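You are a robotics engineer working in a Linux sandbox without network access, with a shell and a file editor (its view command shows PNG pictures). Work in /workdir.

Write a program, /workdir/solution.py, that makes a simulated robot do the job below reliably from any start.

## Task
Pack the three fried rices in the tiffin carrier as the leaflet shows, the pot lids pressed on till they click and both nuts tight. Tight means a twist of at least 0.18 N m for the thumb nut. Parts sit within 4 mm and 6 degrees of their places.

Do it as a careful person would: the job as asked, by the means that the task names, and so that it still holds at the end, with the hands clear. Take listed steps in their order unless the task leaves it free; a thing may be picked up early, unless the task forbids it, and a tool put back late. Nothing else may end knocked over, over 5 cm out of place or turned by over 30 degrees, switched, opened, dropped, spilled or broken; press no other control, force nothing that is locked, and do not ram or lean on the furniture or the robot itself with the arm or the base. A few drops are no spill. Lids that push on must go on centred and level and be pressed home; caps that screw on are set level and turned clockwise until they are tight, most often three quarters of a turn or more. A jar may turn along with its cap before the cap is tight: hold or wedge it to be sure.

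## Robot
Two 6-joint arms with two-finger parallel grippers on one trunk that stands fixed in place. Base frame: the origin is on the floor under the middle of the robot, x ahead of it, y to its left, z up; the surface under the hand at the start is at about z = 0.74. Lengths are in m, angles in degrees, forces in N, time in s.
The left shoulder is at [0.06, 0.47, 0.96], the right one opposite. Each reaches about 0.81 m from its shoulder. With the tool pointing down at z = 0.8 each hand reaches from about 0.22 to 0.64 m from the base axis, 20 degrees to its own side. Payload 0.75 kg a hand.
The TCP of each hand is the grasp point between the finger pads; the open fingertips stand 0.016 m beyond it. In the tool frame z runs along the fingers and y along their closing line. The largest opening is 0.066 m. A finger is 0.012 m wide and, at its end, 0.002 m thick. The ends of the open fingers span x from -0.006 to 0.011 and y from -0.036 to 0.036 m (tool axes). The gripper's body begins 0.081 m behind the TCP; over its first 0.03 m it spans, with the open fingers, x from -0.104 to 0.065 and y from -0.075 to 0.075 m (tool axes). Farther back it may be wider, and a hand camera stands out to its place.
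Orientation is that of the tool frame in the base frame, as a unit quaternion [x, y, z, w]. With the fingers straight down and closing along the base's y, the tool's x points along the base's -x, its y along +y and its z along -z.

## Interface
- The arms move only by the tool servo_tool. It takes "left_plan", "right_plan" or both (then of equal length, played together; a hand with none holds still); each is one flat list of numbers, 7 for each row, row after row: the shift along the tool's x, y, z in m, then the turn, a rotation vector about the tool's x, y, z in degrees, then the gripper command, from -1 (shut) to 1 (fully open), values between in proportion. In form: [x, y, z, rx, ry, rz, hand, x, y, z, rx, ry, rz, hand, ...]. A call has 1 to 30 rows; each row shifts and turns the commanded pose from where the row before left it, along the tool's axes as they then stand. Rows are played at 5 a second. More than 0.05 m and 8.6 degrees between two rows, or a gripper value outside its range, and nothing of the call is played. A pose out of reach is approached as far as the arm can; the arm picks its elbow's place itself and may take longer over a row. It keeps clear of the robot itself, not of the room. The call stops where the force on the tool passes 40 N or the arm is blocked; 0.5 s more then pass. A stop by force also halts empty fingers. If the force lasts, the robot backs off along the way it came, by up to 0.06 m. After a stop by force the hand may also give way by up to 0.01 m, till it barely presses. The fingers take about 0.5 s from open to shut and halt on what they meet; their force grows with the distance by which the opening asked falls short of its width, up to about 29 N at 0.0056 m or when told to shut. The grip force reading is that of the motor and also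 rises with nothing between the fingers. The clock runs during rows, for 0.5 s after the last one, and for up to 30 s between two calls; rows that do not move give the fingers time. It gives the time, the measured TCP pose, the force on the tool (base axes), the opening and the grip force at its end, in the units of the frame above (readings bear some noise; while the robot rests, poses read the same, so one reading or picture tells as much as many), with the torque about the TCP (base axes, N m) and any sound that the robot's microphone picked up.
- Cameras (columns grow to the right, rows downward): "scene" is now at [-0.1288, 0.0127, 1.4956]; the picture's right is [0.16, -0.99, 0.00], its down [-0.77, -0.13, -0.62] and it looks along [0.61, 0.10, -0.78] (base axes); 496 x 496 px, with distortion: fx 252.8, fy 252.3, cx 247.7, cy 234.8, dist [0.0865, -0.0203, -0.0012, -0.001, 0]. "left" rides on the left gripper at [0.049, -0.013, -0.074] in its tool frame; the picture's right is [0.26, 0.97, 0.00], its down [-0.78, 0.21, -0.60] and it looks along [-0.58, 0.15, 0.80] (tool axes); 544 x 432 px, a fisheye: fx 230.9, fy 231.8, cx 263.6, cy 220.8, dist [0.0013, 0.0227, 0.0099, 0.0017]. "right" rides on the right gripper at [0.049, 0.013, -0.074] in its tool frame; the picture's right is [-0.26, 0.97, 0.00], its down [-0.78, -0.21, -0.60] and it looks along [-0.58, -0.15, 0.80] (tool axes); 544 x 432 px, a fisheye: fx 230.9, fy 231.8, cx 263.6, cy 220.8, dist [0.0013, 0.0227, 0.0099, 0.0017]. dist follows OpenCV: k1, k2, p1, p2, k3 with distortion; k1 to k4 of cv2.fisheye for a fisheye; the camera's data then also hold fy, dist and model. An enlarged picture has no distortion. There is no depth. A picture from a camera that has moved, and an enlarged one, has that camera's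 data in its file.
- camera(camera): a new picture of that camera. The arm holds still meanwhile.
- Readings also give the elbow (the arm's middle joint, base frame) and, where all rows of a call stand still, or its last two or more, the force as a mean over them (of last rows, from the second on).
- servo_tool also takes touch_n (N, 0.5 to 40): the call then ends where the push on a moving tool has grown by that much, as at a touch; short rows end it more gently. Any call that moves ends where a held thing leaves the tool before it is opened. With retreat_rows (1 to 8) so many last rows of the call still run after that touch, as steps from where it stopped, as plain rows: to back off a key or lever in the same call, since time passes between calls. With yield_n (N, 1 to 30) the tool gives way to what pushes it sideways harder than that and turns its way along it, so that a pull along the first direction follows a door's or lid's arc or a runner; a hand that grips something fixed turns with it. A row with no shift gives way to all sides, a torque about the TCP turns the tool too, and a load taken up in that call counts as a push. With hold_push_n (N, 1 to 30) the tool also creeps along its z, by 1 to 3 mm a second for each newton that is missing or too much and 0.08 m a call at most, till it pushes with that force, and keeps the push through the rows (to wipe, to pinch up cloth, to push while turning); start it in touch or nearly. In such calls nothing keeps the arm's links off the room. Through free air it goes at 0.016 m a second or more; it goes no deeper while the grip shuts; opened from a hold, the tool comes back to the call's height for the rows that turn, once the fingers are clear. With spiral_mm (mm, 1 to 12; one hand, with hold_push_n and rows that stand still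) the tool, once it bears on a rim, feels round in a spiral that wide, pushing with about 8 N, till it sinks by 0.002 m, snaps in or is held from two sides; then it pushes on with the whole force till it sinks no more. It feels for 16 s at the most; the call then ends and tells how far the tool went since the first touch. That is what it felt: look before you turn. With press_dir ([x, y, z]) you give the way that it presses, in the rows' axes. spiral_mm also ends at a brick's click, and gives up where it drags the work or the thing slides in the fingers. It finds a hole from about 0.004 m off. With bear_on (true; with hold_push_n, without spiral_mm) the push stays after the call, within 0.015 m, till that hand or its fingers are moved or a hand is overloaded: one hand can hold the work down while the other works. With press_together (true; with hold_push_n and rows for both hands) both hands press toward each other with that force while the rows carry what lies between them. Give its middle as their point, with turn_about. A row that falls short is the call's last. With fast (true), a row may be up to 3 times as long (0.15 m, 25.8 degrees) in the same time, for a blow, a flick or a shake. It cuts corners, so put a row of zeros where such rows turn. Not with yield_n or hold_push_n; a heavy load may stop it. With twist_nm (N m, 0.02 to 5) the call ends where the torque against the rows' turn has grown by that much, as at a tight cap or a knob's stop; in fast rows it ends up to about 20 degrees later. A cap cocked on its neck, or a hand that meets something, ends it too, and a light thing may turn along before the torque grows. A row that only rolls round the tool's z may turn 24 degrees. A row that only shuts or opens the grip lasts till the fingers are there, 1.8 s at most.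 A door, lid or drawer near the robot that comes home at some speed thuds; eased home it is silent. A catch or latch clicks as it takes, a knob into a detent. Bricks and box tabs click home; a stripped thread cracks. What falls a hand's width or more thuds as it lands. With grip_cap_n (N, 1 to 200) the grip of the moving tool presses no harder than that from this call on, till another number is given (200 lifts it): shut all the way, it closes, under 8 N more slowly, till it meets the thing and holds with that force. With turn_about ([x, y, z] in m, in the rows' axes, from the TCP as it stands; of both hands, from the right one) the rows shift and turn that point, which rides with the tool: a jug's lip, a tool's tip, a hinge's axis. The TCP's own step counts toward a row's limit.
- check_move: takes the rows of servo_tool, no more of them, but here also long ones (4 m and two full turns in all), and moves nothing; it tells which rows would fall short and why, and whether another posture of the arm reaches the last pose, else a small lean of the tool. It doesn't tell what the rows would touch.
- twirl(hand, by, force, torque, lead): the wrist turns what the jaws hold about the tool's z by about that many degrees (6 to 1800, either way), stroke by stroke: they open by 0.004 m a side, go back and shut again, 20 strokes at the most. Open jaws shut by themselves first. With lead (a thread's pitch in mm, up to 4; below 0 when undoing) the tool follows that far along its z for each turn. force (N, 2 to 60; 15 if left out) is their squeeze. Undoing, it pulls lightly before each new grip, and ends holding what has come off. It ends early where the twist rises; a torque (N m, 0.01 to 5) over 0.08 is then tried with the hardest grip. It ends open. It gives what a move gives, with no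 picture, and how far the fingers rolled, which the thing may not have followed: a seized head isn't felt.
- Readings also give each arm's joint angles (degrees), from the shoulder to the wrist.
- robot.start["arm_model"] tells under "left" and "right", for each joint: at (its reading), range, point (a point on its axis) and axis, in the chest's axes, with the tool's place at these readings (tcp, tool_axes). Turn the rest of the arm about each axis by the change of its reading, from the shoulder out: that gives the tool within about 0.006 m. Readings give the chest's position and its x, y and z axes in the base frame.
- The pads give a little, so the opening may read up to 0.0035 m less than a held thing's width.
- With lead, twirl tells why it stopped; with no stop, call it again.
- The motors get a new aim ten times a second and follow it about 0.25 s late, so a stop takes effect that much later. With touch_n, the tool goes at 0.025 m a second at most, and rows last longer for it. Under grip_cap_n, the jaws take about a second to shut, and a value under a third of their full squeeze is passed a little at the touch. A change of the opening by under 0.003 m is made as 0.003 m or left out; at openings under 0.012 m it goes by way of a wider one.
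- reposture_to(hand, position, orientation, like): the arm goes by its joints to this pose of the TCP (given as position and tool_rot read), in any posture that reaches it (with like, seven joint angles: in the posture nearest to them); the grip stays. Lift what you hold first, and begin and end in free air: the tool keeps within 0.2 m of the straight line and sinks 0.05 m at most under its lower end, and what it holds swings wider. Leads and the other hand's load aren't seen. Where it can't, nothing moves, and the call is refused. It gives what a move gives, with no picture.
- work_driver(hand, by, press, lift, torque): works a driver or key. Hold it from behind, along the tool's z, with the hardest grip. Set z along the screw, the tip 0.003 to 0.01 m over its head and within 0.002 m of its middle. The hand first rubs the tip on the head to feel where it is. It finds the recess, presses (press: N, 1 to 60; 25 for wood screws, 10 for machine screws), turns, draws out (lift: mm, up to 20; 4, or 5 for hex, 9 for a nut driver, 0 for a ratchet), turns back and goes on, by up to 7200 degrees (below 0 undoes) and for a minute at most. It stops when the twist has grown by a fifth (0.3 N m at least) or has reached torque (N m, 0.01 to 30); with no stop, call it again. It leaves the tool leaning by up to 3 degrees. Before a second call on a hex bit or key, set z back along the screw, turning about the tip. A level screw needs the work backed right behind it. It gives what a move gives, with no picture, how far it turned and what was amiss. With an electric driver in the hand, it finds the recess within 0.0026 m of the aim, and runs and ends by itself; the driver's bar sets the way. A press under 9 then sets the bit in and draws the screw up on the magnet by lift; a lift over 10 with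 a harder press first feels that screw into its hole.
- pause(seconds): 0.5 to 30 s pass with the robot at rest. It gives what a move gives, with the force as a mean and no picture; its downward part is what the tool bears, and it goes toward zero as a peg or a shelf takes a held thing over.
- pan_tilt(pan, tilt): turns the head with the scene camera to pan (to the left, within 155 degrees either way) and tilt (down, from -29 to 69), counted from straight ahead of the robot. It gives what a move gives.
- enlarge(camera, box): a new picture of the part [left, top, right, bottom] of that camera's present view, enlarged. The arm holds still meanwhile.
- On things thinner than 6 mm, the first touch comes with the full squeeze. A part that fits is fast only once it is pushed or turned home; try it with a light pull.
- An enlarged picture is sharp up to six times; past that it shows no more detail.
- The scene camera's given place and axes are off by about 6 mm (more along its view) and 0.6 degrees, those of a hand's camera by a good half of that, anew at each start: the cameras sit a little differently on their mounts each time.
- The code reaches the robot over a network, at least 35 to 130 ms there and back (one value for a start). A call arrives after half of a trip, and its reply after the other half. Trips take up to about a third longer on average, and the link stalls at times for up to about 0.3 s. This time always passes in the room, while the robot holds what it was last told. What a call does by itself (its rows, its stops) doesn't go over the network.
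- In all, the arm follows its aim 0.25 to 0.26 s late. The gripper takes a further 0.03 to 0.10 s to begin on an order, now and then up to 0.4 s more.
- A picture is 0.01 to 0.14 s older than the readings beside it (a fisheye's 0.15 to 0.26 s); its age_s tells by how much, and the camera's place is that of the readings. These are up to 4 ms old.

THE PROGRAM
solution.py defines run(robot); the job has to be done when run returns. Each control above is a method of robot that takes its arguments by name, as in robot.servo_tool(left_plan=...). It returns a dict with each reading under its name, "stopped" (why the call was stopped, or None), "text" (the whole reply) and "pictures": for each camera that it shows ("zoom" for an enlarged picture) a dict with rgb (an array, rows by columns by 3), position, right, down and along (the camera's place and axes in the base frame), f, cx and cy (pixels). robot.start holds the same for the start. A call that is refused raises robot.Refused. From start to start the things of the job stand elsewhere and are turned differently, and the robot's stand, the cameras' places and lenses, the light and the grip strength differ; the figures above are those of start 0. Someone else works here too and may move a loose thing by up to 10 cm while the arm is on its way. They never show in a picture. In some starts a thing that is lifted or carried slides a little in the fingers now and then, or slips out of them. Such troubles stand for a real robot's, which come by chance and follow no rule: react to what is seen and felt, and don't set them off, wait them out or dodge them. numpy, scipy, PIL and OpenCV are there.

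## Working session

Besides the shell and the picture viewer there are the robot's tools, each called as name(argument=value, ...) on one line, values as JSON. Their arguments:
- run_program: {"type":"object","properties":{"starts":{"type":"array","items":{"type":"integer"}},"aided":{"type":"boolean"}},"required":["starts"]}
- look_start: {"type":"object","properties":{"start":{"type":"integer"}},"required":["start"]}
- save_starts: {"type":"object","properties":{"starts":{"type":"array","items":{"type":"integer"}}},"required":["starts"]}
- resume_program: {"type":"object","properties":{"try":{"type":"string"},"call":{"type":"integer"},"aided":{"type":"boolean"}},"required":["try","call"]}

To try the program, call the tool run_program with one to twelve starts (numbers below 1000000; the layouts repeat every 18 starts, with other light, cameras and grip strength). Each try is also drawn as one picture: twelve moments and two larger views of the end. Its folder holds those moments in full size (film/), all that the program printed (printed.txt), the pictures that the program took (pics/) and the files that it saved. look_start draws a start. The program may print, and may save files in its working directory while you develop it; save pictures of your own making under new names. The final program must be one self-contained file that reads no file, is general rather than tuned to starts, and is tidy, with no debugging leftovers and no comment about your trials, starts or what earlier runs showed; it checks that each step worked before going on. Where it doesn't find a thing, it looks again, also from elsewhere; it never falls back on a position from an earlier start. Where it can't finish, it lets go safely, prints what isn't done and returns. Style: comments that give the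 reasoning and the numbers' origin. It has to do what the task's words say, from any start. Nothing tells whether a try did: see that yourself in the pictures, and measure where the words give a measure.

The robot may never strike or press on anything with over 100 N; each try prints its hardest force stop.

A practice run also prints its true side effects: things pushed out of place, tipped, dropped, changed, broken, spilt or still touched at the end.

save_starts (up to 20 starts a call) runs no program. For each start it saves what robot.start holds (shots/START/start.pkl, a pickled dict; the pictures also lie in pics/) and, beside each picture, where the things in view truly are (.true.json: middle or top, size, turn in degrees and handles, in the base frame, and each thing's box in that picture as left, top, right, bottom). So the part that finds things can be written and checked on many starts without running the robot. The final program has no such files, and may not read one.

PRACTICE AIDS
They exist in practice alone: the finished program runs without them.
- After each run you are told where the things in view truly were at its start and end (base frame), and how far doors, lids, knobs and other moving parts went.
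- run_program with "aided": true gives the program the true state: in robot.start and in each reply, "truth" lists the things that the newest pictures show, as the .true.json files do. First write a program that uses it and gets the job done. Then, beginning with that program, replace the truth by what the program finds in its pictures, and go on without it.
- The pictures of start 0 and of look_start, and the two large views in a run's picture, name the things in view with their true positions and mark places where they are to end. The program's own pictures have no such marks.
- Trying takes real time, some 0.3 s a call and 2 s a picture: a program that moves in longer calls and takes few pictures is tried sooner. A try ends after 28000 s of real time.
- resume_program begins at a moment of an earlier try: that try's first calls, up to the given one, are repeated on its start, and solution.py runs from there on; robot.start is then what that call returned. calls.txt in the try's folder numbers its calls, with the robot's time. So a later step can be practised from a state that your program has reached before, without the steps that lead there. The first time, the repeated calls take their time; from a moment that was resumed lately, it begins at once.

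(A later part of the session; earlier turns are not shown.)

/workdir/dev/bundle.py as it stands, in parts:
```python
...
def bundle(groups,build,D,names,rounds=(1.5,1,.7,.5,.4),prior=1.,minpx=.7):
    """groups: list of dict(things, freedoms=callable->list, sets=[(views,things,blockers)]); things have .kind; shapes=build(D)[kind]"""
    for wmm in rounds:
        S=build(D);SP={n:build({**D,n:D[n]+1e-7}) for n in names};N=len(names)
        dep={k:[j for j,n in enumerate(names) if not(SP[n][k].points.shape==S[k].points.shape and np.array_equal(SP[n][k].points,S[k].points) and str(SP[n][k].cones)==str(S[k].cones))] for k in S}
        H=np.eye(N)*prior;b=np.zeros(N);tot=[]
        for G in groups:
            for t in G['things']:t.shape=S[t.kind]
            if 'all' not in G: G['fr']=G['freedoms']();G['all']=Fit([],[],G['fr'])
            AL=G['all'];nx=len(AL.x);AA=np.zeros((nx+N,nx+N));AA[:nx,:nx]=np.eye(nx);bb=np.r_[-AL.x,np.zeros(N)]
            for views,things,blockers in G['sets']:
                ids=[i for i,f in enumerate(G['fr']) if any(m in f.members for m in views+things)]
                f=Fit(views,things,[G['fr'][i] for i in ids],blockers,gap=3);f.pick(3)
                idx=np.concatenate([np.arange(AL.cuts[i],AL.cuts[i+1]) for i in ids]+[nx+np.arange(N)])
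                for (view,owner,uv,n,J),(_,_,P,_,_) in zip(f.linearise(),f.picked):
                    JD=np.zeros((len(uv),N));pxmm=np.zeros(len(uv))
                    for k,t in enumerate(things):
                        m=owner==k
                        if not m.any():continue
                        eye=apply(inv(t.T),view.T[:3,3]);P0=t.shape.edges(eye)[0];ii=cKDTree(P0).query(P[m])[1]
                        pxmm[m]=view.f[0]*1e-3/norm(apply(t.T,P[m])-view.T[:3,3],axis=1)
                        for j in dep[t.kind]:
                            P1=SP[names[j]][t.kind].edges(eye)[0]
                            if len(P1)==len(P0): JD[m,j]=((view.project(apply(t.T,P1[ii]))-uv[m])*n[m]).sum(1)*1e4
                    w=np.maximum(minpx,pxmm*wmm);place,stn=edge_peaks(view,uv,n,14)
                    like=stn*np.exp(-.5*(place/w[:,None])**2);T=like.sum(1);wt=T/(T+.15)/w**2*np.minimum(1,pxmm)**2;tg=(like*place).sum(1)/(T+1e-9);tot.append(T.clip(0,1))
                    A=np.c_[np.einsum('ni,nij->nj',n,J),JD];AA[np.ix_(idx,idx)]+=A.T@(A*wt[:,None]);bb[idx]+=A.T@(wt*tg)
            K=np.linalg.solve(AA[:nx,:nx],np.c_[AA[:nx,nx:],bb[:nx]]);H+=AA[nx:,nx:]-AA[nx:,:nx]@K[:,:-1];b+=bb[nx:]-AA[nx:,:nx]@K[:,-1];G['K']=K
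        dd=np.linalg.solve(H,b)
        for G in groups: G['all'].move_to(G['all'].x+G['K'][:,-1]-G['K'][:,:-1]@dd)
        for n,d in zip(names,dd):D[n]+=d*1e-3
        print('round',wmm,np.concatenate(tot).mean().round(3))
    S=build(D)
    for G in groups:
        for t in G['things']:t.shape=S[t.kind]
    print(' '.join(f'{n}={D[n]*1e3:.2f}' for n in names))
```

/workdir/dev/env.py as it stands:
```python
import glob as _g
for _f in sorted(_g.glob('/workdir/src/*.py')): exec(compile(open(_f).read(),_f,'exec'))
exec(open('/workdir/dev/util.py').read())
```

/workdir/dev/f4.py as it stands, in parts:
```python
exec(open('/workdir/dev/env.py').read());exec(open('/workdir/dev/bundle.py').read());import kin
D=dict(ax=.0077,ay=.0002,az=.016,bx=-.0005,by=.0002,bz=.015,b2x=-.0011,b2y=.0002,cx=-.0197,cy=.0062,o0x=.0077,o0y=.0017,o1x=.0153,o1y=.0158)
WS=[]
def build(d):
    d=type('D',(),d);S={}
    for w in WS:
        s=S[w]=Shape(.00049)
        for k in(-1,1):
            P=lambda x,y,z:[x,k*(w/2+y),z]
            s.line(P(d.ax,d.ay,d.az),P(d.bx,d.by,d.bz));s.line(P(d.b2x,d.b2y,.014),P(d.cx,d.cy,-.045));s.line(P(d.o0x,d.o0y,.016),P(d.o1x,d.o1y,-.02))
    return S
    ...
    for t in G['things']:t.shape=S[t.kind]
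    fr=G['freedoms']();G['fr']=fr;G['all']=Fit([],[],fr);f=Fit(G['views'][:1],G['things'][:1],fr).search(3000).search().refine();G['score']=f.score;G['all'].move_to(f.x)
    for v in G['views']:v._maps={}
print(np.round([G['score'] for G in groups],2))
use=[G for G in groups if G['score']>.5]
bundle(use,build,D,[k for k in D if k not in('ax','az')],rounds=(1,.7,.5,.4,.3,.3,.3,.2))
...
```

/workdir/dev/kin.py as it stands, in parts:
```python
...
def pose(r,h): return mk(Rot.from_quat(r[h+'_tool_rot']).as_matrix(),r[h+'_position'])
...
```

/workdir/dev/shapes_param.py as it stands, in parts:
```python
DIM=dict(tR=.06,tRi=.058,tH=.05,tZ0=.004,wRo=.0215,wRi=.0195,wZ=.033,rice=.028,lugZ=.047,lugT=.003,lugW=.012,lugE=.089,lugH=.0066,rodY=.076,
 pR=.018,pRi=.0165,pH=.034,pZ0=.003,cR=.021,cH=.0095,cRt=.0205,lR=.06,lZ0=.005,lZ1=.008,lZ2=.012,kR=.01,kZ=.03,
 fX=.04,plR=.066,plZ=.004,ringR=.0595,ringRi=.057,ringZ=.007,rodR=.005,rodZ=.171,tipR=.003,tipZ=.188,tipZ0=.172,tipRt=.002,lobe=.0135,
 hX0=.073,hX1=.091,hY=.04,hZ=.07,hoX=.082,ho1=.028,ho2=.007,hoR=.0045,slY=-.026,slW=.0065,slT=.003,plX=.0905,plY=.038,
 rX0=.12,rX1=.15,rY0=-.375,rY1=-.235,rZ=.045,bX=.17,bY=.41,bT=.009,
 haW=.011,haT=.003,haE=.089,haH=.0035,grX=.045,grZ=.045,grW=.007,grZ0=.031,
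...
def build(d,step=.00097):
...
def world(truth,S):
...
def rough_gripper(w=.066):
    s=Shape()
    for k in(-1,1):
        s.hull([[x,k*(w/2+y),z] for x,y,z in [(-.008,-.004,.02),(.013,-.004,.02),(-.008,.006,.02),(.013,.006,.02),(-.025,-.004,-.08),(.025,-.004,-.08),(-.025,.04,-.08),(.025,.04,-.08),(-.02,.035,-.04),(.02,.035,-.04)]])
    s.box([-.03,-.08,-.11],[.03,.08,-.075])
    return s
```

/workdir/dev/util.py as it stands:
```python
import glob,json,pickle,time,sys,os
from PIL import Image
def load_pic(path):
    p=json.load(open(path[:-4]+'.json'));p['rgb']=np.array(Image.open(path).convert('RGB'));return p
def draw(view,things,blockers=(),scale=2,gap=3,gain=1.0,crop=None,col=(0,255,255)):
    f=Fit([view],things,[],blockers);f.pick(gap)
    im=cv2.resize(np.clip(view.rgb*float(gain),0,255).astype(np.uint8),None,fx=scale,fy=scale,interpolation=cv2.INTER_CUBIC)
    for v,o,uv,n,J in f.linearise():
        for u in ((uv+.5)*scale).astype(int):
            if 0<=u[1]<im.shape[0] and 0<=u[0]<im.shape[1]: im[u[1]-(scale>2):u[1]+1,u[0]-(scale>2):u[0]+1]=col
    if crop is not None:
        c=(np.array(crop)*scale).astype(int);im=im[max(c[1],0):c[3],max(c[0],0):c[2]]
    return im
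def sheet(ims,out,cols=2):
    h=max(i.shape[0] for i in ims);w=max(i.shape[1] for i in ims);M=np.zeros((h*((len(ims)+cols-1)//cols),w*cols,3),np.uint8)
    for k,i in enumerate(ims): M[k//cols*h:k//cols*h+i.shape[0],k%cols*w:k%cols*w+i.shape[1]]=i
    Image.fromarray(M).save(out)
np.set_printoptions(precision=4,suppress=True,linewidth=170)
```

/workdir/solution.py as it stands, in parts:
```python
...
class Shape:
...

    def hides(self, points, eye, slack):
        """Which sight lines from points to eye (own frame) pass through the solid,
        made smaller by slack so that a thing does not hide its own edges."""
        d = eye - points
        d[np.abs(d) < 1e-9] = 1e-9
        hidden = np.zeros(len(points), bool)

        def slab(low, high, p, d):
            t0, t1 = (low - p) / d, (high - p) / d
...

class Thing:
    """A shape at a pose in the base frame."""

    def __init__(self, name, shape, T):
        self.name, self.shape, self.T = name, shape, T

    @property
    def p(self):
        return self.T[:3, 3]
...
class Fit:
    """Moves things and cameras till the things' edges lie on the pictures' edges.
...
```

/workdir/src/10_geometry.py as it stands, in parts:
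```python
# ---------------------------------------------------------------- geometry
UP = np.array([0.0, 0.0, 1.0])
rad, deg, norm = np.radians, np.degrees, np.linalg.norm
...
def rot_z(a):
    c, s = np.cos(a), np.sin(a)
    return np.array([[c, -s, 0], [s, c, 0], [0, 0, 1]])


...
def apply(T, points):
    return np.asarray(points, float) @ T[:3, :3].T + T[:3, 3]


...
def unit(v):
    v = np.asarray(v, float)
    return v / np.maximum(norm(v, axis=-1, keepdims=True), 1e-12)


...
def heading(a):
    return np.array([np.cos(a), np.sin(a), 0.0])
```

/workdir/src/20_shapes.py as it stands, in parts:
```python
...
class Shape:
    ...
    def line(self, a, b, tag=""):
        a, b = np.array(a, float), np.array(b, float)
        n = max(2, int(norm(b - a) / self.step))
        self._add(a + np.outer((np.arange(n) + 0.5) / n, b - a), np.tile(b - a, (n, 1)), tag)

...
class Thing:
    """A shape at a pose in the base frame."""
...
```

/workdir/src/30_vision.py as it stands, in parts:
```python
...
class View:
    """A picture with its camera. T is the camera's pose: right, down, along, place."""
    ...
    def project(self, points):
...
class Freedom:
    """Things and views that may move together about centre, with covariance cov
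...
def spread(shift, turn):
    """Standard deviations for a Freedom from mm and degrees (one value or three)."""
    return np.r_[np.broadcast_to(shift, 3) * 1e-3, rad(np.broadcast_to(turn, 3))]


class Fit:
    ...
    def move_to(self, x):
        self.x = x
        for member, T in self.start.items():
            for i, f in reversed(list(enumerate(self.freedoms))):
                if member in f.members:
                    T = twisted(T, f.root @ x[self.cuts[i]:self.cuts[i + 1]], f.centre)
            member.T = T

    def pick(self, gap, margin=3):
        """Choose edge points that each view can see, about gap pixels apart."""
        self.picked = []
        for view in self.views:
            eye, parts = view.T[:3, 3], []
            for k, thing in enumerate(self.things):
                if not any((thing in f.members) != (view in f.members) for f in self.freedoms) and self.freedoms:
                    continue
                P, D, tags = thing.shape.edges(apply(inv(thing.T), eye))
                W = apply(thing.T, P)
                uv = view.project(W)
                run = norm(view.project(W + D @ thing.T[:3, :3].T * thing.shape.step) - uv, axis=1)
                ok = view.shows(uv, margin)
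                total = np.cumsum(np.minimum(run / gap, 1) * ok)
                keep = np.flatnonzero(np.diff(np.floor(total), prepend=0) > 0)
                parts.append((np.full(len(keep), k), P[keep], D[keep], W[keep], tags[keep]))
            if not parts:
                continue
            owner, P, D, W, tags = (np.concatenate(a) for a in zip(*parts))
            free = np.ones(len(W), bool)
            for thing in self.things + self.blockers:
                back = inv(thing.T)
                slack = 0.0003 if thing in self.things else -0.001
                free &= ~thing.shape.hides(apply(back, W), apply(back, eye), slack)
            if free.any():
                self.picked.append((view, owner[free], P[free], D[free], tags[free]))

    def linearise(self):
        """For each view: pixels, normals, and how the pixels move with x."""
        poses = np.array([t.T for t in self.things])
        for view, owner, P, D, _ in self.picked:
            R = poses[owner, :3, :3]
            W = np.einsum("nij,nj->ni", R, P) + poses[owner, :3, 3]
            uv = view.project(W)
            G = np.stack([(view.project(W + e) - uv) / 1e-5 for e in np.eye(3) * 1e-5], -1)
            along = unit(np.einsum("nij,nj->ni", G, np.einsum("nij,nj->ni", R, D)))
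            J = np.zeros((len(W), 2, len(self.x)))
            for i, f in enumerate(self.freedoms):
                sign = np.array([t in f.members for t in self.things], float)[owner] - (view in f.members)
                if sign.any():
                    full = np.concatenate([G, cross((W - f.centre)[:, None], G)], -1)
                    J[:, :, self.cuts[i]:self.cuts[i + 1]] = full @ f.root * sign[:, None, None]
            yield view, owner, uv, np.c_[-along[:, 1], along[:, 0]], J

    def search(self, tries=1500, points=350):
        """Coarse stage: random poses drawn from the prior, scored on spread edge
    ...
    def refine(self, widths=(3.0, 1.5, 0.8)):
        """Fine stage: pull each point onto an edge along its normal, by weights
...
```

View /workdir/tmp/a.png

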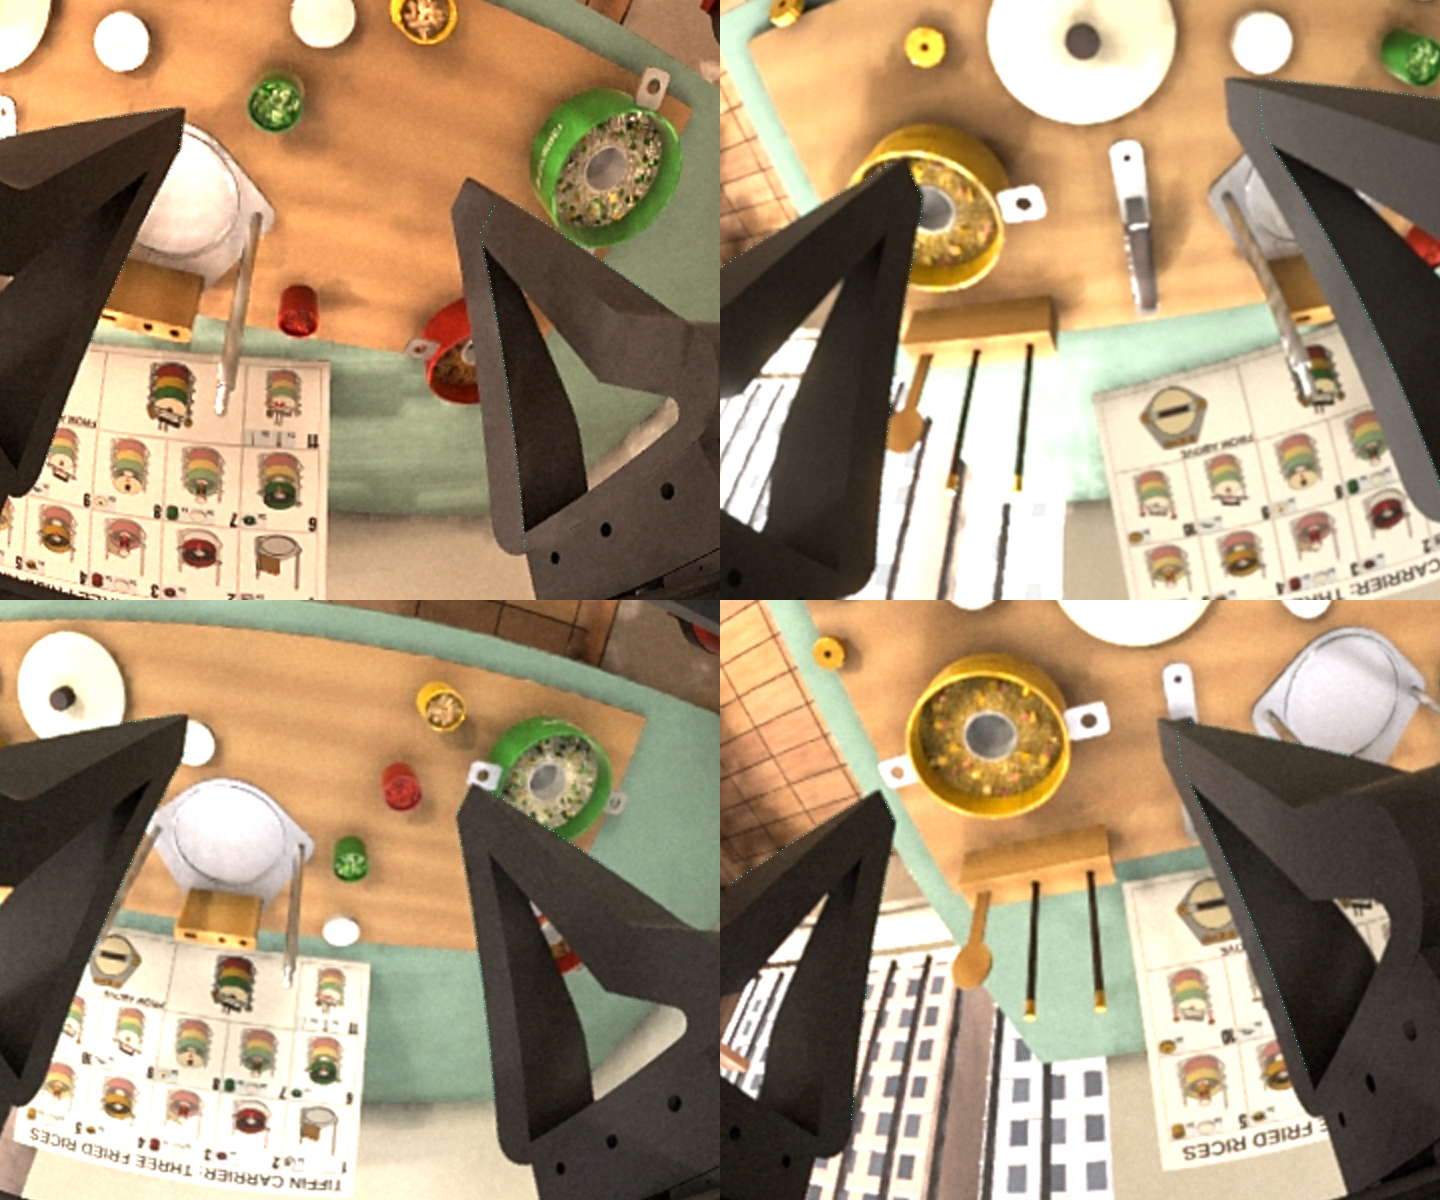

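```bash
cd /workdir/dev && python - <<'EOF'
s=open('f4.py').read()
s=s.replace("o0x=.0077,o0y=.0017,o1x=.0153,o1y=.0158)","o0x=.0095,o0y=.0019,o1x=.0168,o1y=.0177,h0x=.002,h0y=.002,h1x=-.014,h1y=.0064,k0x=.002,k0y=.002,k1x=.0075,k1y=.005)\nD.update(cx=-.022)")
s=s.replace("P(d.o1x,d.o1y,-.02))","P(d.o1x,d.o1y,-.02));s.line(P(d.h0x,d.h0y,-.004),P(d.h1x,d.h1y,-.045));s.line(P(d.k0x,d.k0y,-.004),P(d.k1x,d.k1y,-.032))")
s=s.replace("f=Fit(G['views'][:1],G['things'][:1],fr).search(3000).search().refine();G['score']=f.score;G['all'].move_to(f.x)",
"""best=None
    for x0 in((0,0,0),(-5,0,0),(5,0,0),(0,-5,0),(0,5,0),(0,0,-6),(0,0,6)):
        G['all'].move_to(np.zeros(6));f=Fit(G['views'][:1],G['things'][:1],fr);f.move_to(np.linalg.solve(fr[0].root,np.r_[x0,0,0,0]*1e-3));f.search(800).refine()
        if best is None or f.score-.003*f.x@f.x>best[0]:best=(f.score-.003*f.x@f.x,f.x,f.score)
    G['score']=best[2];G['all'].move_to(best[1])""")
s=s.replace("G['score']>.5","G['score']>.4")
open('f4.py','w').write(s)
EOF
python f4.py
```

```text
[0.53 0.49 0.52 0.56 0.54 0.55 0.67 0.68 0.65 0.61 0.62 0.56 0.66 0.68 0.67 0.6  0.6  0.65 0.63 0.64 0.62 0.59 0.58 0.6  0.59 0.67 0.63 0.64 0.62 0.61 0.64 0.62 0.62
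 0.61 0.66 0.64 0.62 0.67 0.65 0.61 0.6  0.63]
round 1 0.871
round 0.7 0.865
round 0.5 0.855
round 0.4 0.869
round 0.3 0.864
round 0.3 0.867
round 0.3 0.867
round 0.2 0.852
ay=-0.02 bx=-0.56 by=-0.16 bz=15.64 b2x=-1.70 b2y=0.06 cx=-23.13 cy=6.08 o0x=8.68 o0y=2.03 o1x=15.83 o1y=18.05 h0x=1.59 h0y=2.08 h1x=-13.28 h1y=6.22 k0x=2.87 k0y=2.15 k1x=8.32 k1y=5.06
left [0.1 0.1 0.1] [2.6 1.2 3.5] [-0.13 -0.03 -0.02] [0.25 0.14 0.25]
right [-0.1 -0.4  0.1] [4.1 3.3 3.6] [-0.    0.03  0.06] [0.18 0.21 0.16]
(2, 'left') [ 48.4 -13.2 -73.8] [ 49.2 -12.3 -77.3] [-0.13  0.01 -0.31]
(2, 'right') [ 50.4  13.2 -73.2] [ 40.8   6.4 -68.2] [ 0.21 -0.16  0.41]
(6, 'left') [ 49.4 -13.3 -73.7] [ 49.6 -12.1 -76. ] [0.49 0.09 0.33]
(6, 'right') [ 47.8  13.5 -74.2] [ 49.7  18.9 -76.3] [-0.12 -0.01 -0.02]
(14, 'left') [ 49.1 -12.9 -73.6] [ 51.5 -12.2 -71.5] [-0.19 -0.14 -0.12]
(14, 'right') [ 47.6  12.5 -74. ] [ 51.    9.3 -74.5] [ 0.18 -0.11  0.01]
(2, 'left') [ 48.4 -13.2 -73.8] [ 49.3 -12.4 -77.2] [-0.25 -0.09 -0.28]
(2, 'right') [ 50.4  13.2 -73.2] [ 40.7   6.4 -68.1] [ 0.14 -0.13  0.39]
(6, 'left') [ 49.4 -13.3 -73.7] [ 49.6 -12.1 -76. ] [0.41 0.09 0.37]
(6, 'right') [ 47.8  13.5 -74.2] [ 49.4  19.2 -76.2] [-0.01  0.13  0.05]
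(14, 'left') [ 49.1 -12.9 -73.6] [ 51.2 -12.2 -71.5] [-0.23  0.03 -0.1 ]
(14, 'right') [ 47.6  12.5 -74. ] [ 50.7   9.  -74.4] [ 0.06 -0.03 -0.1 ]
[-4.  5. -2. -2.  2. -1. -5. -2.  4.  2. -3.  5. -2. -6. -1.  3.  2. -4. -2. -2. -3.  8.  8.  1.  3. -5. -4. -0.  2.  2.  1.  4.  1. -1.  2. -0.  5. -5. -4. -1.  1.  3.]
```

```bash
cd /workdir/dev && cat > dims2.py <<'EOF'
exec(open('/workdir/dev/env.py').read());exec(open('/workdir/dev/shapes_param.py').read());exec(open('/workdir/dev/bundle.py').read())
import kin
DIM.update(pickle.load(open('/workdir/tmp/dim.pkl','rb')));DIM.update(wRo=.0215,wRi=.019,tRi=.0575,ringRi=.057,haH=.0033,lugH=.0055)
S=build(DIM);groups=[]
for run,st in [(5,3),(5,8),(5,16),(4,3),(6,2),(6,14),(6,6)]:
    log=pickle.load(open(f'/workdir/runs/00{run}_start{st}/log.pkl','rb'))
    W=world(log[0][3]['truth'],S);sets=[];sc=[];n=0
    for i,e in enumerate(log):
        tag,r=e[0],e[3];k=e[4] if run>=5 else {}
        if (run,st)==(5,3) and tag=='pic' and k['h']=='right' and k['read']['time']>47: break
        if tag=='pic' and run!=6 or tag=='fing' and run==6:
            n+=1
            if run==5 and st!=3 and n%3: continue
            h=list(r['pictures'])[0];rd=k.get('read') or log[i-1][3];g=Thing('g',rough_gripper(rd[h+'_width']),kin.pose(rd,h));v=View(r['pictures'][h])
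            f=Fit([v],W,[Freedom([v,g],g.p,spread(8,3.5))],[g]).search().refine();v._maps={};ok=f.score>.5
            if ok:sets.append(([v],W,[g]))
        elif (tag=='zoom' and k.get('cam') in('left','right') or tag=='fzoom'):
            z=View(r['pictures']['zoom']);z.T=v.T.copy()
            if ok:
                f=Fit([z],W,[Freedom([z],g.p,spread(1,.2))],[g]).search().refine();z._maps={}
                if f.score>.3:sets.append(([z],W,[g]))
        elif tag=='zoom' and not n: sc.append(View(r['pictures']['zoom']))
    if sc:
        Fit(sc,W,[Freedom(sc,sc[0].T[:3,3],spread(6,.6))]).search().refine();sets.append((sc,W,[]))
        for v in sc:v._maps={}
    groups.append(dict(things=W,sets=sets,freedoms=lambda W=W,sets=sets:[Freedom([t],t.p,spread((1,1,0),(0,0,1))) for t in W if t.kind!='board']+[Freedom(s[0],s[0][0].T[:3,3],spread(3,1)) for s in sets]));print(st,len(sets))
names=[k for k in DIM if k not in('fX','rice','grZ0','bY','lugE','haE','nZ1','tH')]
bundle(groups,build,DIM,names,rounds=(.7,.5,.4,.3,.3,.25))
pickle.dump(DIM,open('/workdir/tmp/dim2.pkl','wb'))
sheet([draw(s[0][0],s[1],s[2],scale=1) for s in groups[0]['sets'] if s[0][0].model!='fisheye'][:9],'/workdir/tmp/a.png',3)
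EOF
time python dims2.py
```

```text
3 19
8 15
16 15
3 11
2 16
14 16
6 16
round 0.7 0.688
round 0.5 0.706
round 0.4 0.718
round 0.3 0.721
round 0.3 0.722
round 0.25 0.724
tR=59.91 tRi=57.04 tZ0=4.27 wRo=21.39 wRi=19.05 wZ=27.56 lugZ=42.83 lugT=0.06 lugW=12.17 lugH=5.50 rodY=76.14 pR=17.26 pRi=17.30 pH=33.05 pZ0=1.40 cR=20.39 cH=9.46 cRt=20.71 lR=60.31 lZ0=8.10 lZ1=8.83 lZ2=13.65 kR=10.52 kZ=29.41 plR=66.38 plZ=3.66 ringR=60.38 ringRi=56.40 ringZ=7.14 rodR=5.00 rodZ=171.00 tipR=2.87 tipZ=188.09 tipZ0=172.00 tipRt=1.87 lobe=15.26 hX0=73.03 hX1=91.20 hY=43.13 hZ=69.82 hoX=82.17 ho1=30.07 ho2=8.04 hoR=4.21 slY=-26.05 slW=6.62 slT=2.62 plX=90.82 plY=41.52 rX0=118.05 rX1=152.33 rY0=-375.25 rY1=-235.13 rZ=45.39 bX=169.32 bT=7.98 haW=11.12 haT=3.77 haH=3.14 grX=42.39 grZ=41.02 grW=6.82 nR=13.07 nZ0=5.42 nC=6.77 nH=2.75
real	1m9.092s
user	2m4.699s
sys	0m4.072s
```

View /workdir/tmp/a.png

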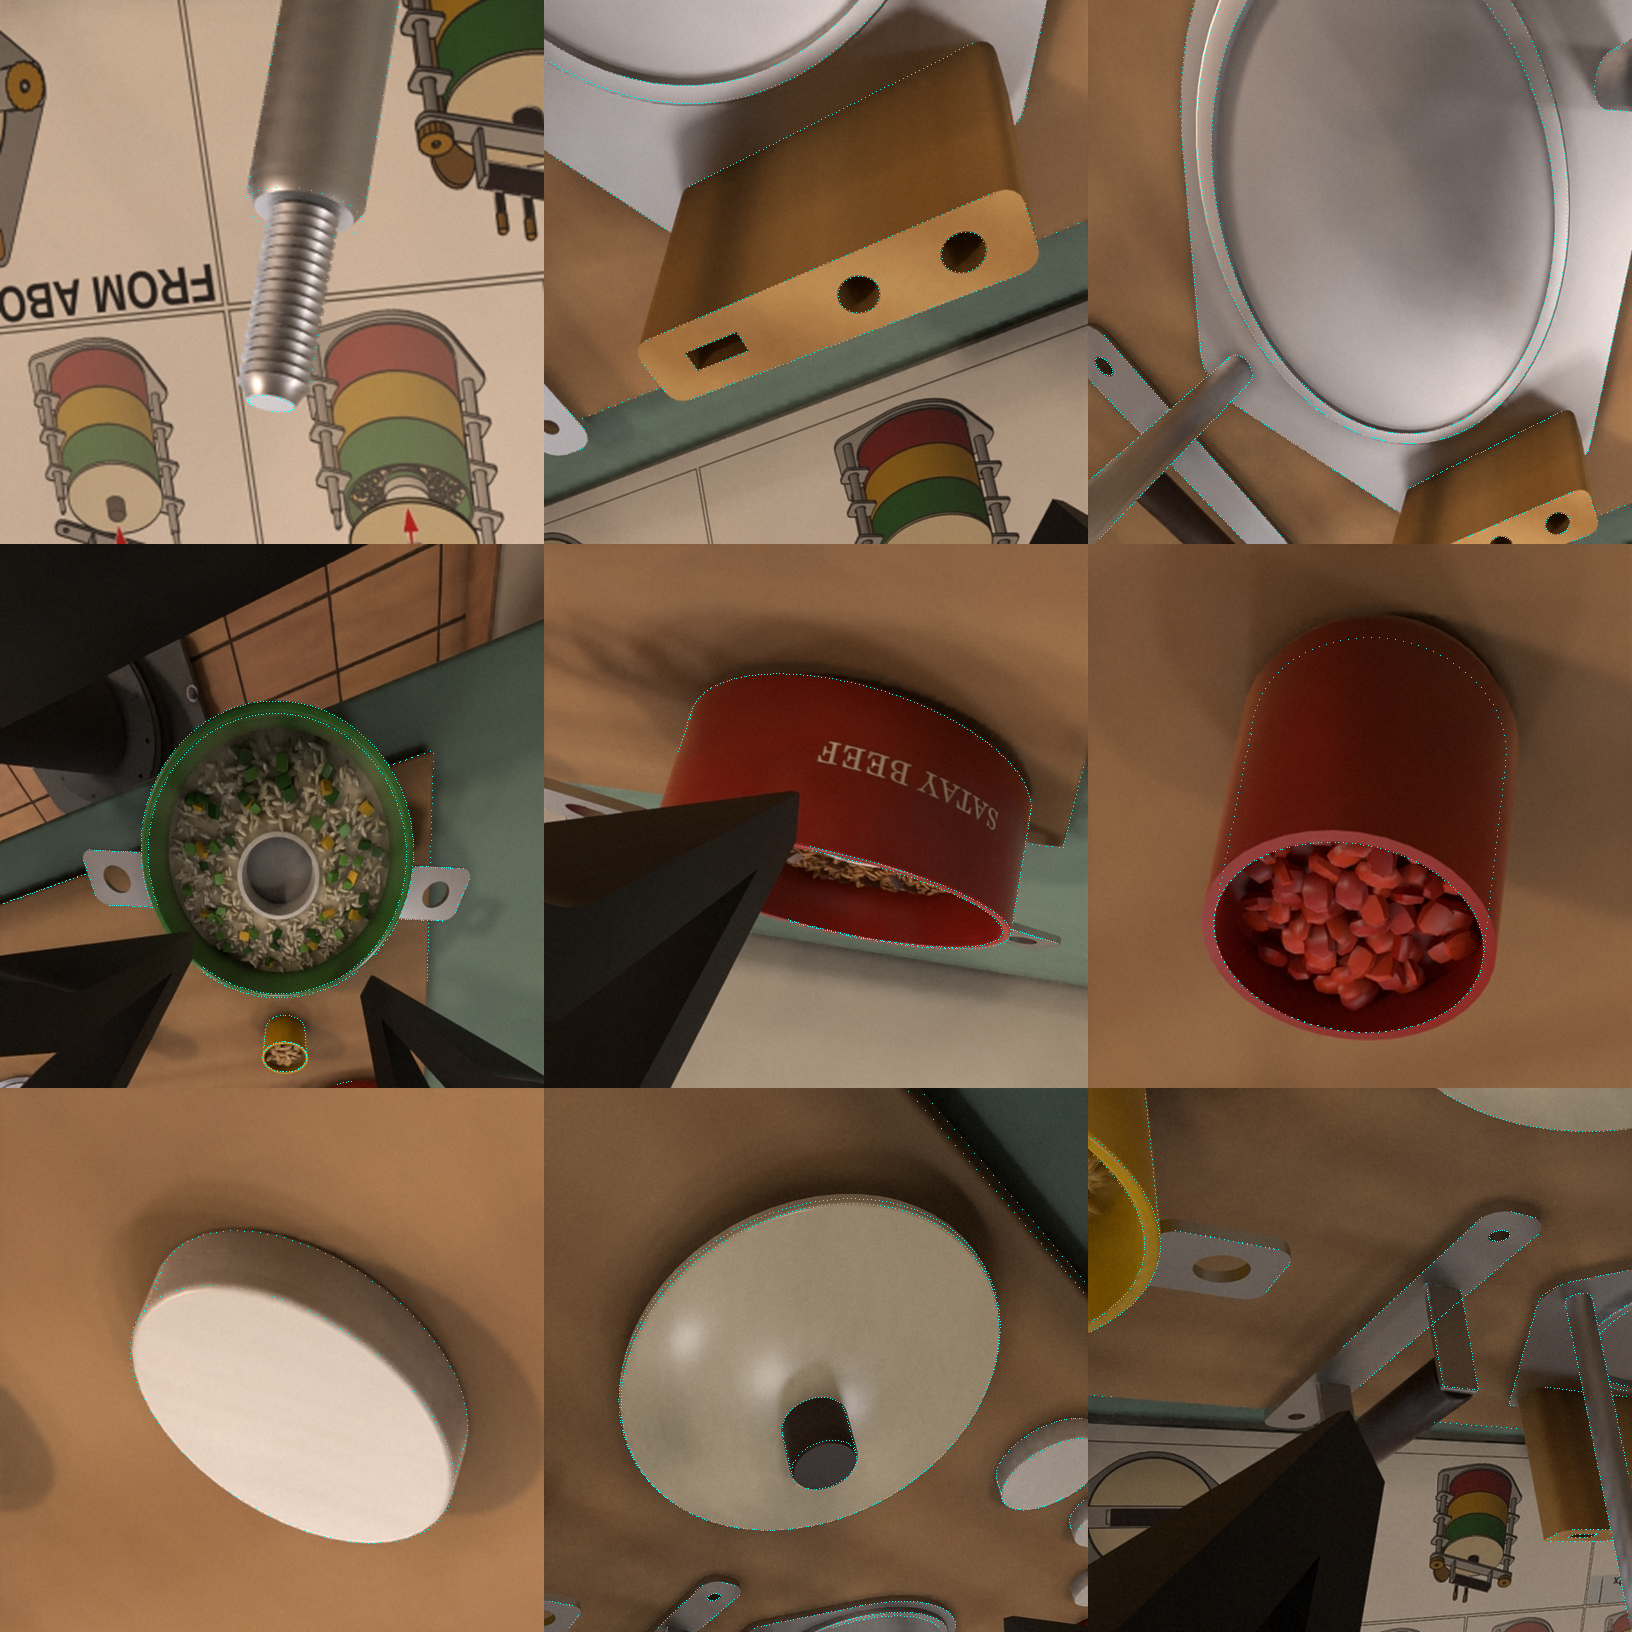

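```bash
cd /workdir && mkdir -p old && cp -r src dev old/ && cat > src/20_shapes.py <<'EOF'
# ---------------------------------------------------------------- shapes
class Shape:
    """A rigid thing as a few primitives in its own frame. They are given in mm and kept in m.

    It knows its edges (to find it in pictures), what it hides from a camera,
    and the distance to its solid (to keep the hands clear of it).
    """

    def __init__(self, step=1.0):
        self.step = step * MM
        self.points, self.tangents, self.cloud = np.zeros((3, 0, 3))
        self.cones, self.tubes, self.boxes, self.hulls = [], [], [], []

    def _edge(self, points, tangents):
        self.points = np.vstack([self.points, points * MM])
        self.tangents = np.vstack([self.tangents, unit(tangents)])

    def _solid(self, points):
        self.cloud = np.vstack([self.cloud, np.array(points) * MM])
        self.low, self.high = self.cloud.min(0), self.cloud.max(0)
        self.middle, self.radius = (self.low + self.high) / 2, norm(self.high - self.low) / 2

    def line(self, *corners):
        for a, b in zip(np.array(corners, float), np.array(corners[1:], float)):
            n = max(2, int(norm(b - a) * MM / self.step))
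            self._edge(a + np.outer((np.arange(n) + 0.5) / n, b - a), np.tile(b - a, (n, 1)))

    def circle(self, r, z, at=(0, 0), arc=(0, 2 * np.pi)):
        span = arc[1] - arc[0]
        n = max(int(r * MM * span / self.step), int(span * 5), 2)
        a = arc[0] + span * (np.arange(n) + 0.5) / n
        c, s = np.cos(a), np.sin(a)
        self._edge(np.c_[at[0] + r * c, at[1] + r * s, np.full(n, z)], np.c_[-s, c, 0 * a])

    def outline(self, circles, z):
        """A belt round circles (x, y, r), which are listed anticlockwise."""
        normals = []
        for (x0, y0, r0), (x1, y1, r1) in zip(circles, circles[1:] + circles[:1]):
            normals.append(np.arctan2(y1 - y0, x1 - x0) - np.arccos((r0 - r1) / np.hypot(x1 - x0, y1 - y0)))
            self.line([x0, y0, z] + r0 * heading(normals[-1]), [x1, y1, z] + r1 * heading(normals[-1]))
        for (x, y, r), a, b in zip(circles, np.roll(normals, 1), normals):
            self.circle(r, z, (x, y), (a, a + (b - a) % (2 * np.pi)))

    def sides(self, r0, z0, r1, z1, at=(0, 0)):
        """The two outlines of an upright cone; they move with the viewpoint."""
        self.cones.append((r0 * MM, z0 * MM, r1 * MM, z1 * MM, np.array(at) * MM))

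    def tube(self, r, z0, z1, at=(0, 0), bore=0.0):
        self.tubes.append((r * MM, z0 * MM, z1 * MM, np.array(at) * MM, bore * MM))
        turns = np.linspace(0, 2 * np.pi, 4 * int(r / 5 + 1), endpoint=False)
        levels = np.linspace(z0, z1, 2 + int((z1 - z0) / max(10, r)))
        self._solid([[*at, z] + r * heading(a) for a in turns for z in levels])

    def cylinder(self, r, z0, z1, at=(0, 0)):
        self.circle(r, z0, at)
        self.circle(r, z1, at)
        self.sides(r, z0, r, z1, at)
        self.tube(r, z0, z1, at)

    def box(self, xs, ys, zs):
        low, high = np.sort([xs, ys, zs]).T
        self.boxes.append((low * MM, high * MM))
        grid = np.array(list(product(*(np.linspace(a, b, min(2 + int((b - a) / 12), 14)) for a, b in zip(low, high)))))
        self._solid(grid[((grid == low) | (grid == high)).sum(1) >= 2])

    def hull(self, corners):
        self.hulls.append(np.unique(ConvexHull(np.array(corners) * MM).equations.round(6), axis=0))
        self._solid(corners)

    def edges(self, eye):
        """Edge points and their tangents as seen from eye (own frame)."""
        P, D = [self.points], [self.tangents]
        for r0, z0, r1, z1, at in self.cones:
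            v = eye[:2] - at
            r_eye = r0 + (r1 - r0) * (eye[2] - z0) / (z1 - z0)
            if norm(v) <= abs(r_eye) * 1.02:
                continue
            n = max(3, int(abs(z1 - z0) / self.step))
            for sign in (-1, 1):
                u = heading(np.arctan2(v[1], v[0]) + sign * np.arccos(r_eye / norm(v)))
                a, b = np.r_[at, z0] + r0 * u, np.r_[at, z1] + r1 * u
                P.append(a + np.outer((np.arange(n) + 0.5) / n, b - a))
                D.append(np.tile(unit(b - a), (n, 1)))
        return np.vstack(P), np.vstack(D)

EOF
python - <<'EOF'
s=open('/workdir/old/src/20_shapes.py').read()
t=s[s.index("    def hides"):s.index("class Thing")]
open('/workdir/src/20_shapes.py','a').write(t.rstrip()+"\n")
v=open('/workdir/src/30_vision.py').read()
v=v.replace("P, D, tags = thing.shape.edges","P, D = thing.shape.edges").replace(", W[keep], tags[keep]))",", W[keep]))").replace("owner, P, D, W, tags = (","owner, P, D, W = (").replace("D[free], tags[free]))","D[free]))").replace("for view, owner, P, D, _ in self.picked","for view, owner, P, D in self.picked")
open('/workdir/src/30_vision.py','w').write(v)
b=open('/workdir/dev/bundle.py').read().replace("(_,_,P,_,_)","(_,_,P,_)").replace("D[n]+1e-7","D[n]+1e-4").replace("D[n]+=d*1e-3","D[n]+=d").replace("D[n]*1e3:.2f","D[n]:.2f")
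open('/workdir/dev/bundle.py','w').write(b)
EOF
cat > src/00_head.py <<'EOF'
from functools import lru_cache
from itertools import product

import cv2
import numpy as np
from scipy.spatial import ConvexHull
from scipy.spatial.transform import Rotation

PIXEL_ORIGIN = 0.5
EOF
sed -i 's/^UP = np.array(\[0.0, 0.0, 1.0\])/MM = 0.001\nUP = np.array([0.0, 0.0, 1.0])/' src/10_geometry.py
cat > src/25_parts.py <<'EOF'
# ---------------------------------------------------------------- the parts
# All sizes are in mm, measured from close-up pictures. A part's origin is the middle of its underside.
ROD = 76        # the rods, and the holes for them, lie this far from the carrier's axis
BOTH = (-1, 1)


def make_tier():
    s = Shape()
    s.circle(60, 49.5)
    s.circle(57.1, 49.5)
    s.circle(60, 4.3)
    s.sides(60, 4.3, 60, 48)
    s.tube(60, 4.3, 49.5, bore=57.1)
    s.tube(59, 4.3, 26)                                 # the rice
    s.tube(55.5, 0, 4.3)                                # the foot
    s.circle(21.4, 28)                                  # the well for the pot
    s.circle(19, 28)
    for k in BOTH:                                      # the lugs
        s.line([-12, k * 62, 43], [-12, k * 84, 43])
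        s.line([12, k * 62, 43], [12, k * 84, 43])
        s.line([-8, k * 89, 43], [8, k * 89, 43])
        s.circle(5.5, 43, (0, k * ROD))
        s.box((-12, 12), (k * 59, k * 89), (40, 43))
    return s


def make_pot():
    s = Shape()
    s.cylinder(18, 1.5, 34)
    s.circle(16.5, 34)
    s.tube(16.5, 0, 1.5)
    return s


def make_cap():
    s = Shape()
    s.cylinder(20.6, 0, 9.6)
    return s


def make_lid():
    s = Shape()
    s.cylinder(60, 5.5, 8.8)
    s.tube(55.5, 0, 5.5)
    s.tube(35, 8.8, 11.5)
    s.cylinder(10.3, 13.6, 29.6)                        # the knob
    return s


def make_frame():
    s = Shape()
    s.circle(60.3, 7.1)
    s.circle(56.4, 7.1)
    s.outline([(0, 0, 66.3), (0, -ROD, 15.2), (90.8, -41.5, 4), (90.8, 41.5, 4), (0, ROD, 15.2)], 3.7)
    s.tube(66, 0, 3.7)
    for k in BOTH:
        at = (0, k * ROD)
        s.tube(15, 0, 3.7, at)
        s.cylinder(5, 4, 171, at)
        s.sides(2.9, 172, 2.9, 186, at)                 # the threaded tip
        s.circle(1.9, 188, at)
        s.tube(2.9, 171, 187.5, at)
        s.line([82 + k * 9, -39, 70], [82 + k * 9, 39, 70])
        s.line([77, k * 43, 70], [87, k * 43, 70])
    s.line([73, -39, 4], [73, 39, 4])                   # the cutlery holder
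    s.box((73, 91), (-43, 43), (0, 70))
    s.circle(4.2, 70, (82, 30))
    s.circle(4.2, 70, (82, 8))
    s.line([79.4, -32.6, 70], [84.6, -32.6, 70], [84.6, -19.4, 70], [79.4, -19.4, 70], [79.4, -32.6, 70])
    return s


def make_handle():
    s = Shape()
    s.outline([(0, -78, 11), (0, 78, 11)], 3.8)
    s.box((-11, 11), (-84, 84), (0, 3.8))
    for k in BOTH:
        s.circle(3.2, 3.8, (0, k * ROD))
        s.line([-7, k * 42.4, 4], [-7, k * 42.4, 41], [7, k * 42.4, 41], [7, k * 42.4, 4])
        s.box((-7, 7), (k * 40, k * 42.4), (3.8, 41))
    s.box((-6.5, 6.5), (-40, 40), (30, 43))             # the grip
    return s


def make_nut():
    s = Shape(0.6)
    s.cylinder(13, 5.5, 14)
    s.circle(2.7, 14)
    s.cylinder(6.8, 0, 5.5)
    return s


def make_stick():
    s = Shape()
    s.sides(2.6, 0, 3.5, 180)
    s.circle(2.6, 0)
    s.circle(3.5, 168)                                  # the brass end
    s.circle(3.5, 180)
    s.tube(2.6, 0, 90)
    s.tube(3, 90, 180)
    return s


def make_paddle():
    s = Shape()
    for k in BOTH:
        s.line([0, k * 6, 0], [0, k * 6, 105])
    s.line(*[[0, 17 * np.sin(a), 128 - 23 * np.cos(a)] for a in np.linspace(0.4, 2 * np.pi - 0.4, 24)])
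    s.box((-2, 2), (-6, 6), (0, 149))
    s.box((-2, 2), (-14, 14), (116, 140))
    return s


def make_board():
    """The board with its cutlery rack. The origin is the middle of its top."""
    s = Shape(3)
    s.line([-170, -410, 0], [170, -410, 0], [170, 410, 0], [-170, 410, 0], [-170, -410, 0])
    s.line([-170, -410, -8], [-170, 410, -8])
    s.box((-170, 170), (-410, 410), (-9, 0))
    corners = [(118, -375), (152, -375), (152, -235), (118, -235), (118, -375)]
    for z in (0, 45):
        s.line(*[[x, y, z] for x, y in corners])
    for x, y in corners[:4]:
        s.line([x, y, 0], [x, y, 45])
    s.box((118, 152), (-375, -235), (0, 45))
    return s


SHAPES = {"tier": make_tier(), "pot": make_pot(), "cap": make_cap(), "lid": make_lid(), "frame": make_frame(),
          "handle": make_handle(), "nut": make_nut(), "stick": make_stick(), "paddle": make_paddle(),
          "board": make_board()}

TIPS = np.array([3.5, 0, 16]) * MM      # the middle of the fingertips in the tool frame


@lru_cache(None)
def gripper(opening):
    """The hand in the tool frame at an opening in mm. The fingers are wedges, whose
    inner faces part by 6 degrees each behind the tips."""
    s = Shape(0.5)
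    for k in BOTH:
        def finger(*corners):
            return [[x, k * (opening / 2 + y), z] for x, y, z in corners]
        s.line(*finger((7.7, 0, 16), (-0.6, -0.1, 15.6)))
        s.line(*finger((-1.7, 0.06, 14), (-23.1, 6.08, -45)))
        s.line(*finger((8.7, 2.03, 16), (15.8, 18.05, -20)))
        s.line(*finger((1.6, 2.08, -4), (-13.3, 6.22, -45)))
        s.line(*finger((2.9, 2.15, -4), (8.3, 5.06, -32)))
        s.hull(finger((8, 0, 16), (-1, 0, 16), (8.7, 2, 16), (-1, 2, 16), (18, 5.6, -38), (19, 26, -38),
                      (-26, 7.5, -56), (-20, 26, -56), (18, 7.5, -56)))
        s.hull(finger(*[(x, y, z) for x, z in ((18, -38), (27, -45), (27, -53), (20, -60), (20, -81), (-26, -81), (-26, -56))
                        for y in ((16 - z) * 0.105, 27)]))
    s.box((-30, 30), (-75, 75), (-95, -81))             # the rail
    s.box((-45, 30), (-32, 32), (-215, -95))            # motor and wrist
    s.box((-110, -45), (-22, 22), (-140, -88))          # a mount on the far side
    s.box((30, 66), (-26, 26), (-105, -72))             # the hand camera
    return s


class Thing:
    """A shape at a pose in the base frame."""

    def __init__(self, kind, T, shape=None, colour=None):
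        self.kind, self.T, self.colour = kind, T, colour
        self.shape = shape or SHAPES[kind]

    def __repr__(self):
        return f"{self.colour} {self.kind}" if self.colour else self.kind

    @property
    def p(self):
        return self.T[:3, 3]

    @property
    def middle(self):
        return apply(self.T, self.shape.middle)
EOF
cat >> dev/util.py <<'EOF'
KIND={'tier':'tier','pot':'pot','pot lid':'cap','carrier lid':'lid','carrier handle':'handle','thumb nut':'nut','chopstick':'stick','paddle':'paddle'}
def world(truth,tilted=False):
    th=[]
    for t in truth:
        k=KIND.get(t['name']) or KIND.get(t['name'].split()[-1])
        if k and (t['tilt']<3 or tilted):
            yaw=t['yaw']+90
            th.append(Thing(k,pose([*t['centre'][:2],.749],rot_z(rad(yaw))),colour=t['name'].split()[0] if k in('tier','pot') else None))
    lid=[t for t in th if t.kind=='lid'][0].p
    B=np.array([lid[0]+.1,lid[1]+.165,.749])
    return th+[Thing('board',pose(B)),Thing('frame',pose(B+[.04,0,0]))]
EOF
cat > dev/g1.py <<'EOF'
exec(open('/workdir/dev/env.py').read());import kin
log=pickle.load(open('/workdir/runs/005_start3/log.pkl','rb'));W=world(log[0][3]['truth']);print(log[0][3]['truth'][0]);sc=[];ims=[];g=None
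print([(t['name'],t.get('size')) for t in log[0][3]['truth']])
for e in log:
    tag,r,k=e[0],e[3],e[4]
    if tag=='pic':
        if g is None: f=Fit(sc,W,[Freedom(sc,sc[0].T[:3,3],spread(6,.6))]).search().refine();print(f.score)
        h=k['h'];g=Thing('hand',kin.pose(k['read'],h),gripper(66));v=View(r['pictures'][h]);g2=Thing('hand',g.T,gripper(66))
        Fit([v],[g],[Freedom([v],v.T[:3,3],spread(3.5,.3))]).search().refine()
        f=Fit([v],W,[Freedom([v,g],g.p,spread(8,3.5))],[g]).search().refine()
    elif tag=='zoom' and k['cam']=='scene':
        z=View(r['pictures']['zoom'])
        if g is None: sc.append(z)
        elif len(ims)<9:
            z.T=sc[0].T;im=cv2.resize((255*(z.rgb/255.)**.6).astype(np.uint8),None,fx=1.15,fy=1.15)
            for lo,hi in g.shape.boxes:
                C=np.array(list(product(*zip(lo,hi))));U=((z.project(apply(g.T,C))+.5)*1.15).astype(int)
                for a in range(8):
                    for b in(1,2,4):
                        if not a&b: cv2.line(im,tuple(U[a]),tuple(U[a|b]),(0,255,255),1)
            for u in ((z.project(apply(g.T,g.shape.cloud[:46]))+.5)*1.15).astype(int):cv2.circle(im,tuple(u),1,(255,255,0),-1)
            ims.append(im)
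sheet(ims,'/workdir/tmp/a.png',3)
EOF
cd dev && python g1.py
```

```text
{'name': 'red tier', 'centre': [0.531, 0.365, 0.774], 'size': [0.178, 0.12, 0.05], 'yaw': 57.0, 'tilt': 0, 'foot_top_z': [0.749, 0.799]}
[('red tier', [0.178, 0.12, 0.05]), ('red garnish pot', [0.036, 0.036, 0.034]), ('yellow tier', [0.178, 0.12, 0.05]), ('yellow garnish pot', [0.036, 0.036, 0.034]), ('green tier', [0.178, 0.12, 0.05]), ('green garnish pot', [0.036, 0.036, 0.034]), ('carrier lid', [0.12, 0.12, 0.03]), ('carrier handle', [0.178, 0.022, 0.045]), ('travel chopstick', [0.007, 0.007, 0.18]), ('travel chopstick', [0.007, 0.007, 0.18]), ('bamboo rice paddle', [0.034, 0.004, 0.151]), ('pot lid', [0.042, 0.042, 0.01]), ('pot lid', [0.042, 0.042, 0.01]), ('pot lid', [0.042, 0.042, 0.01]), ('thumb nut', [0.027, 0.027, 0.014]), ('tiffin carrier frame', [0.179, 0.161, 0.188])]
0.7584044870535154
```

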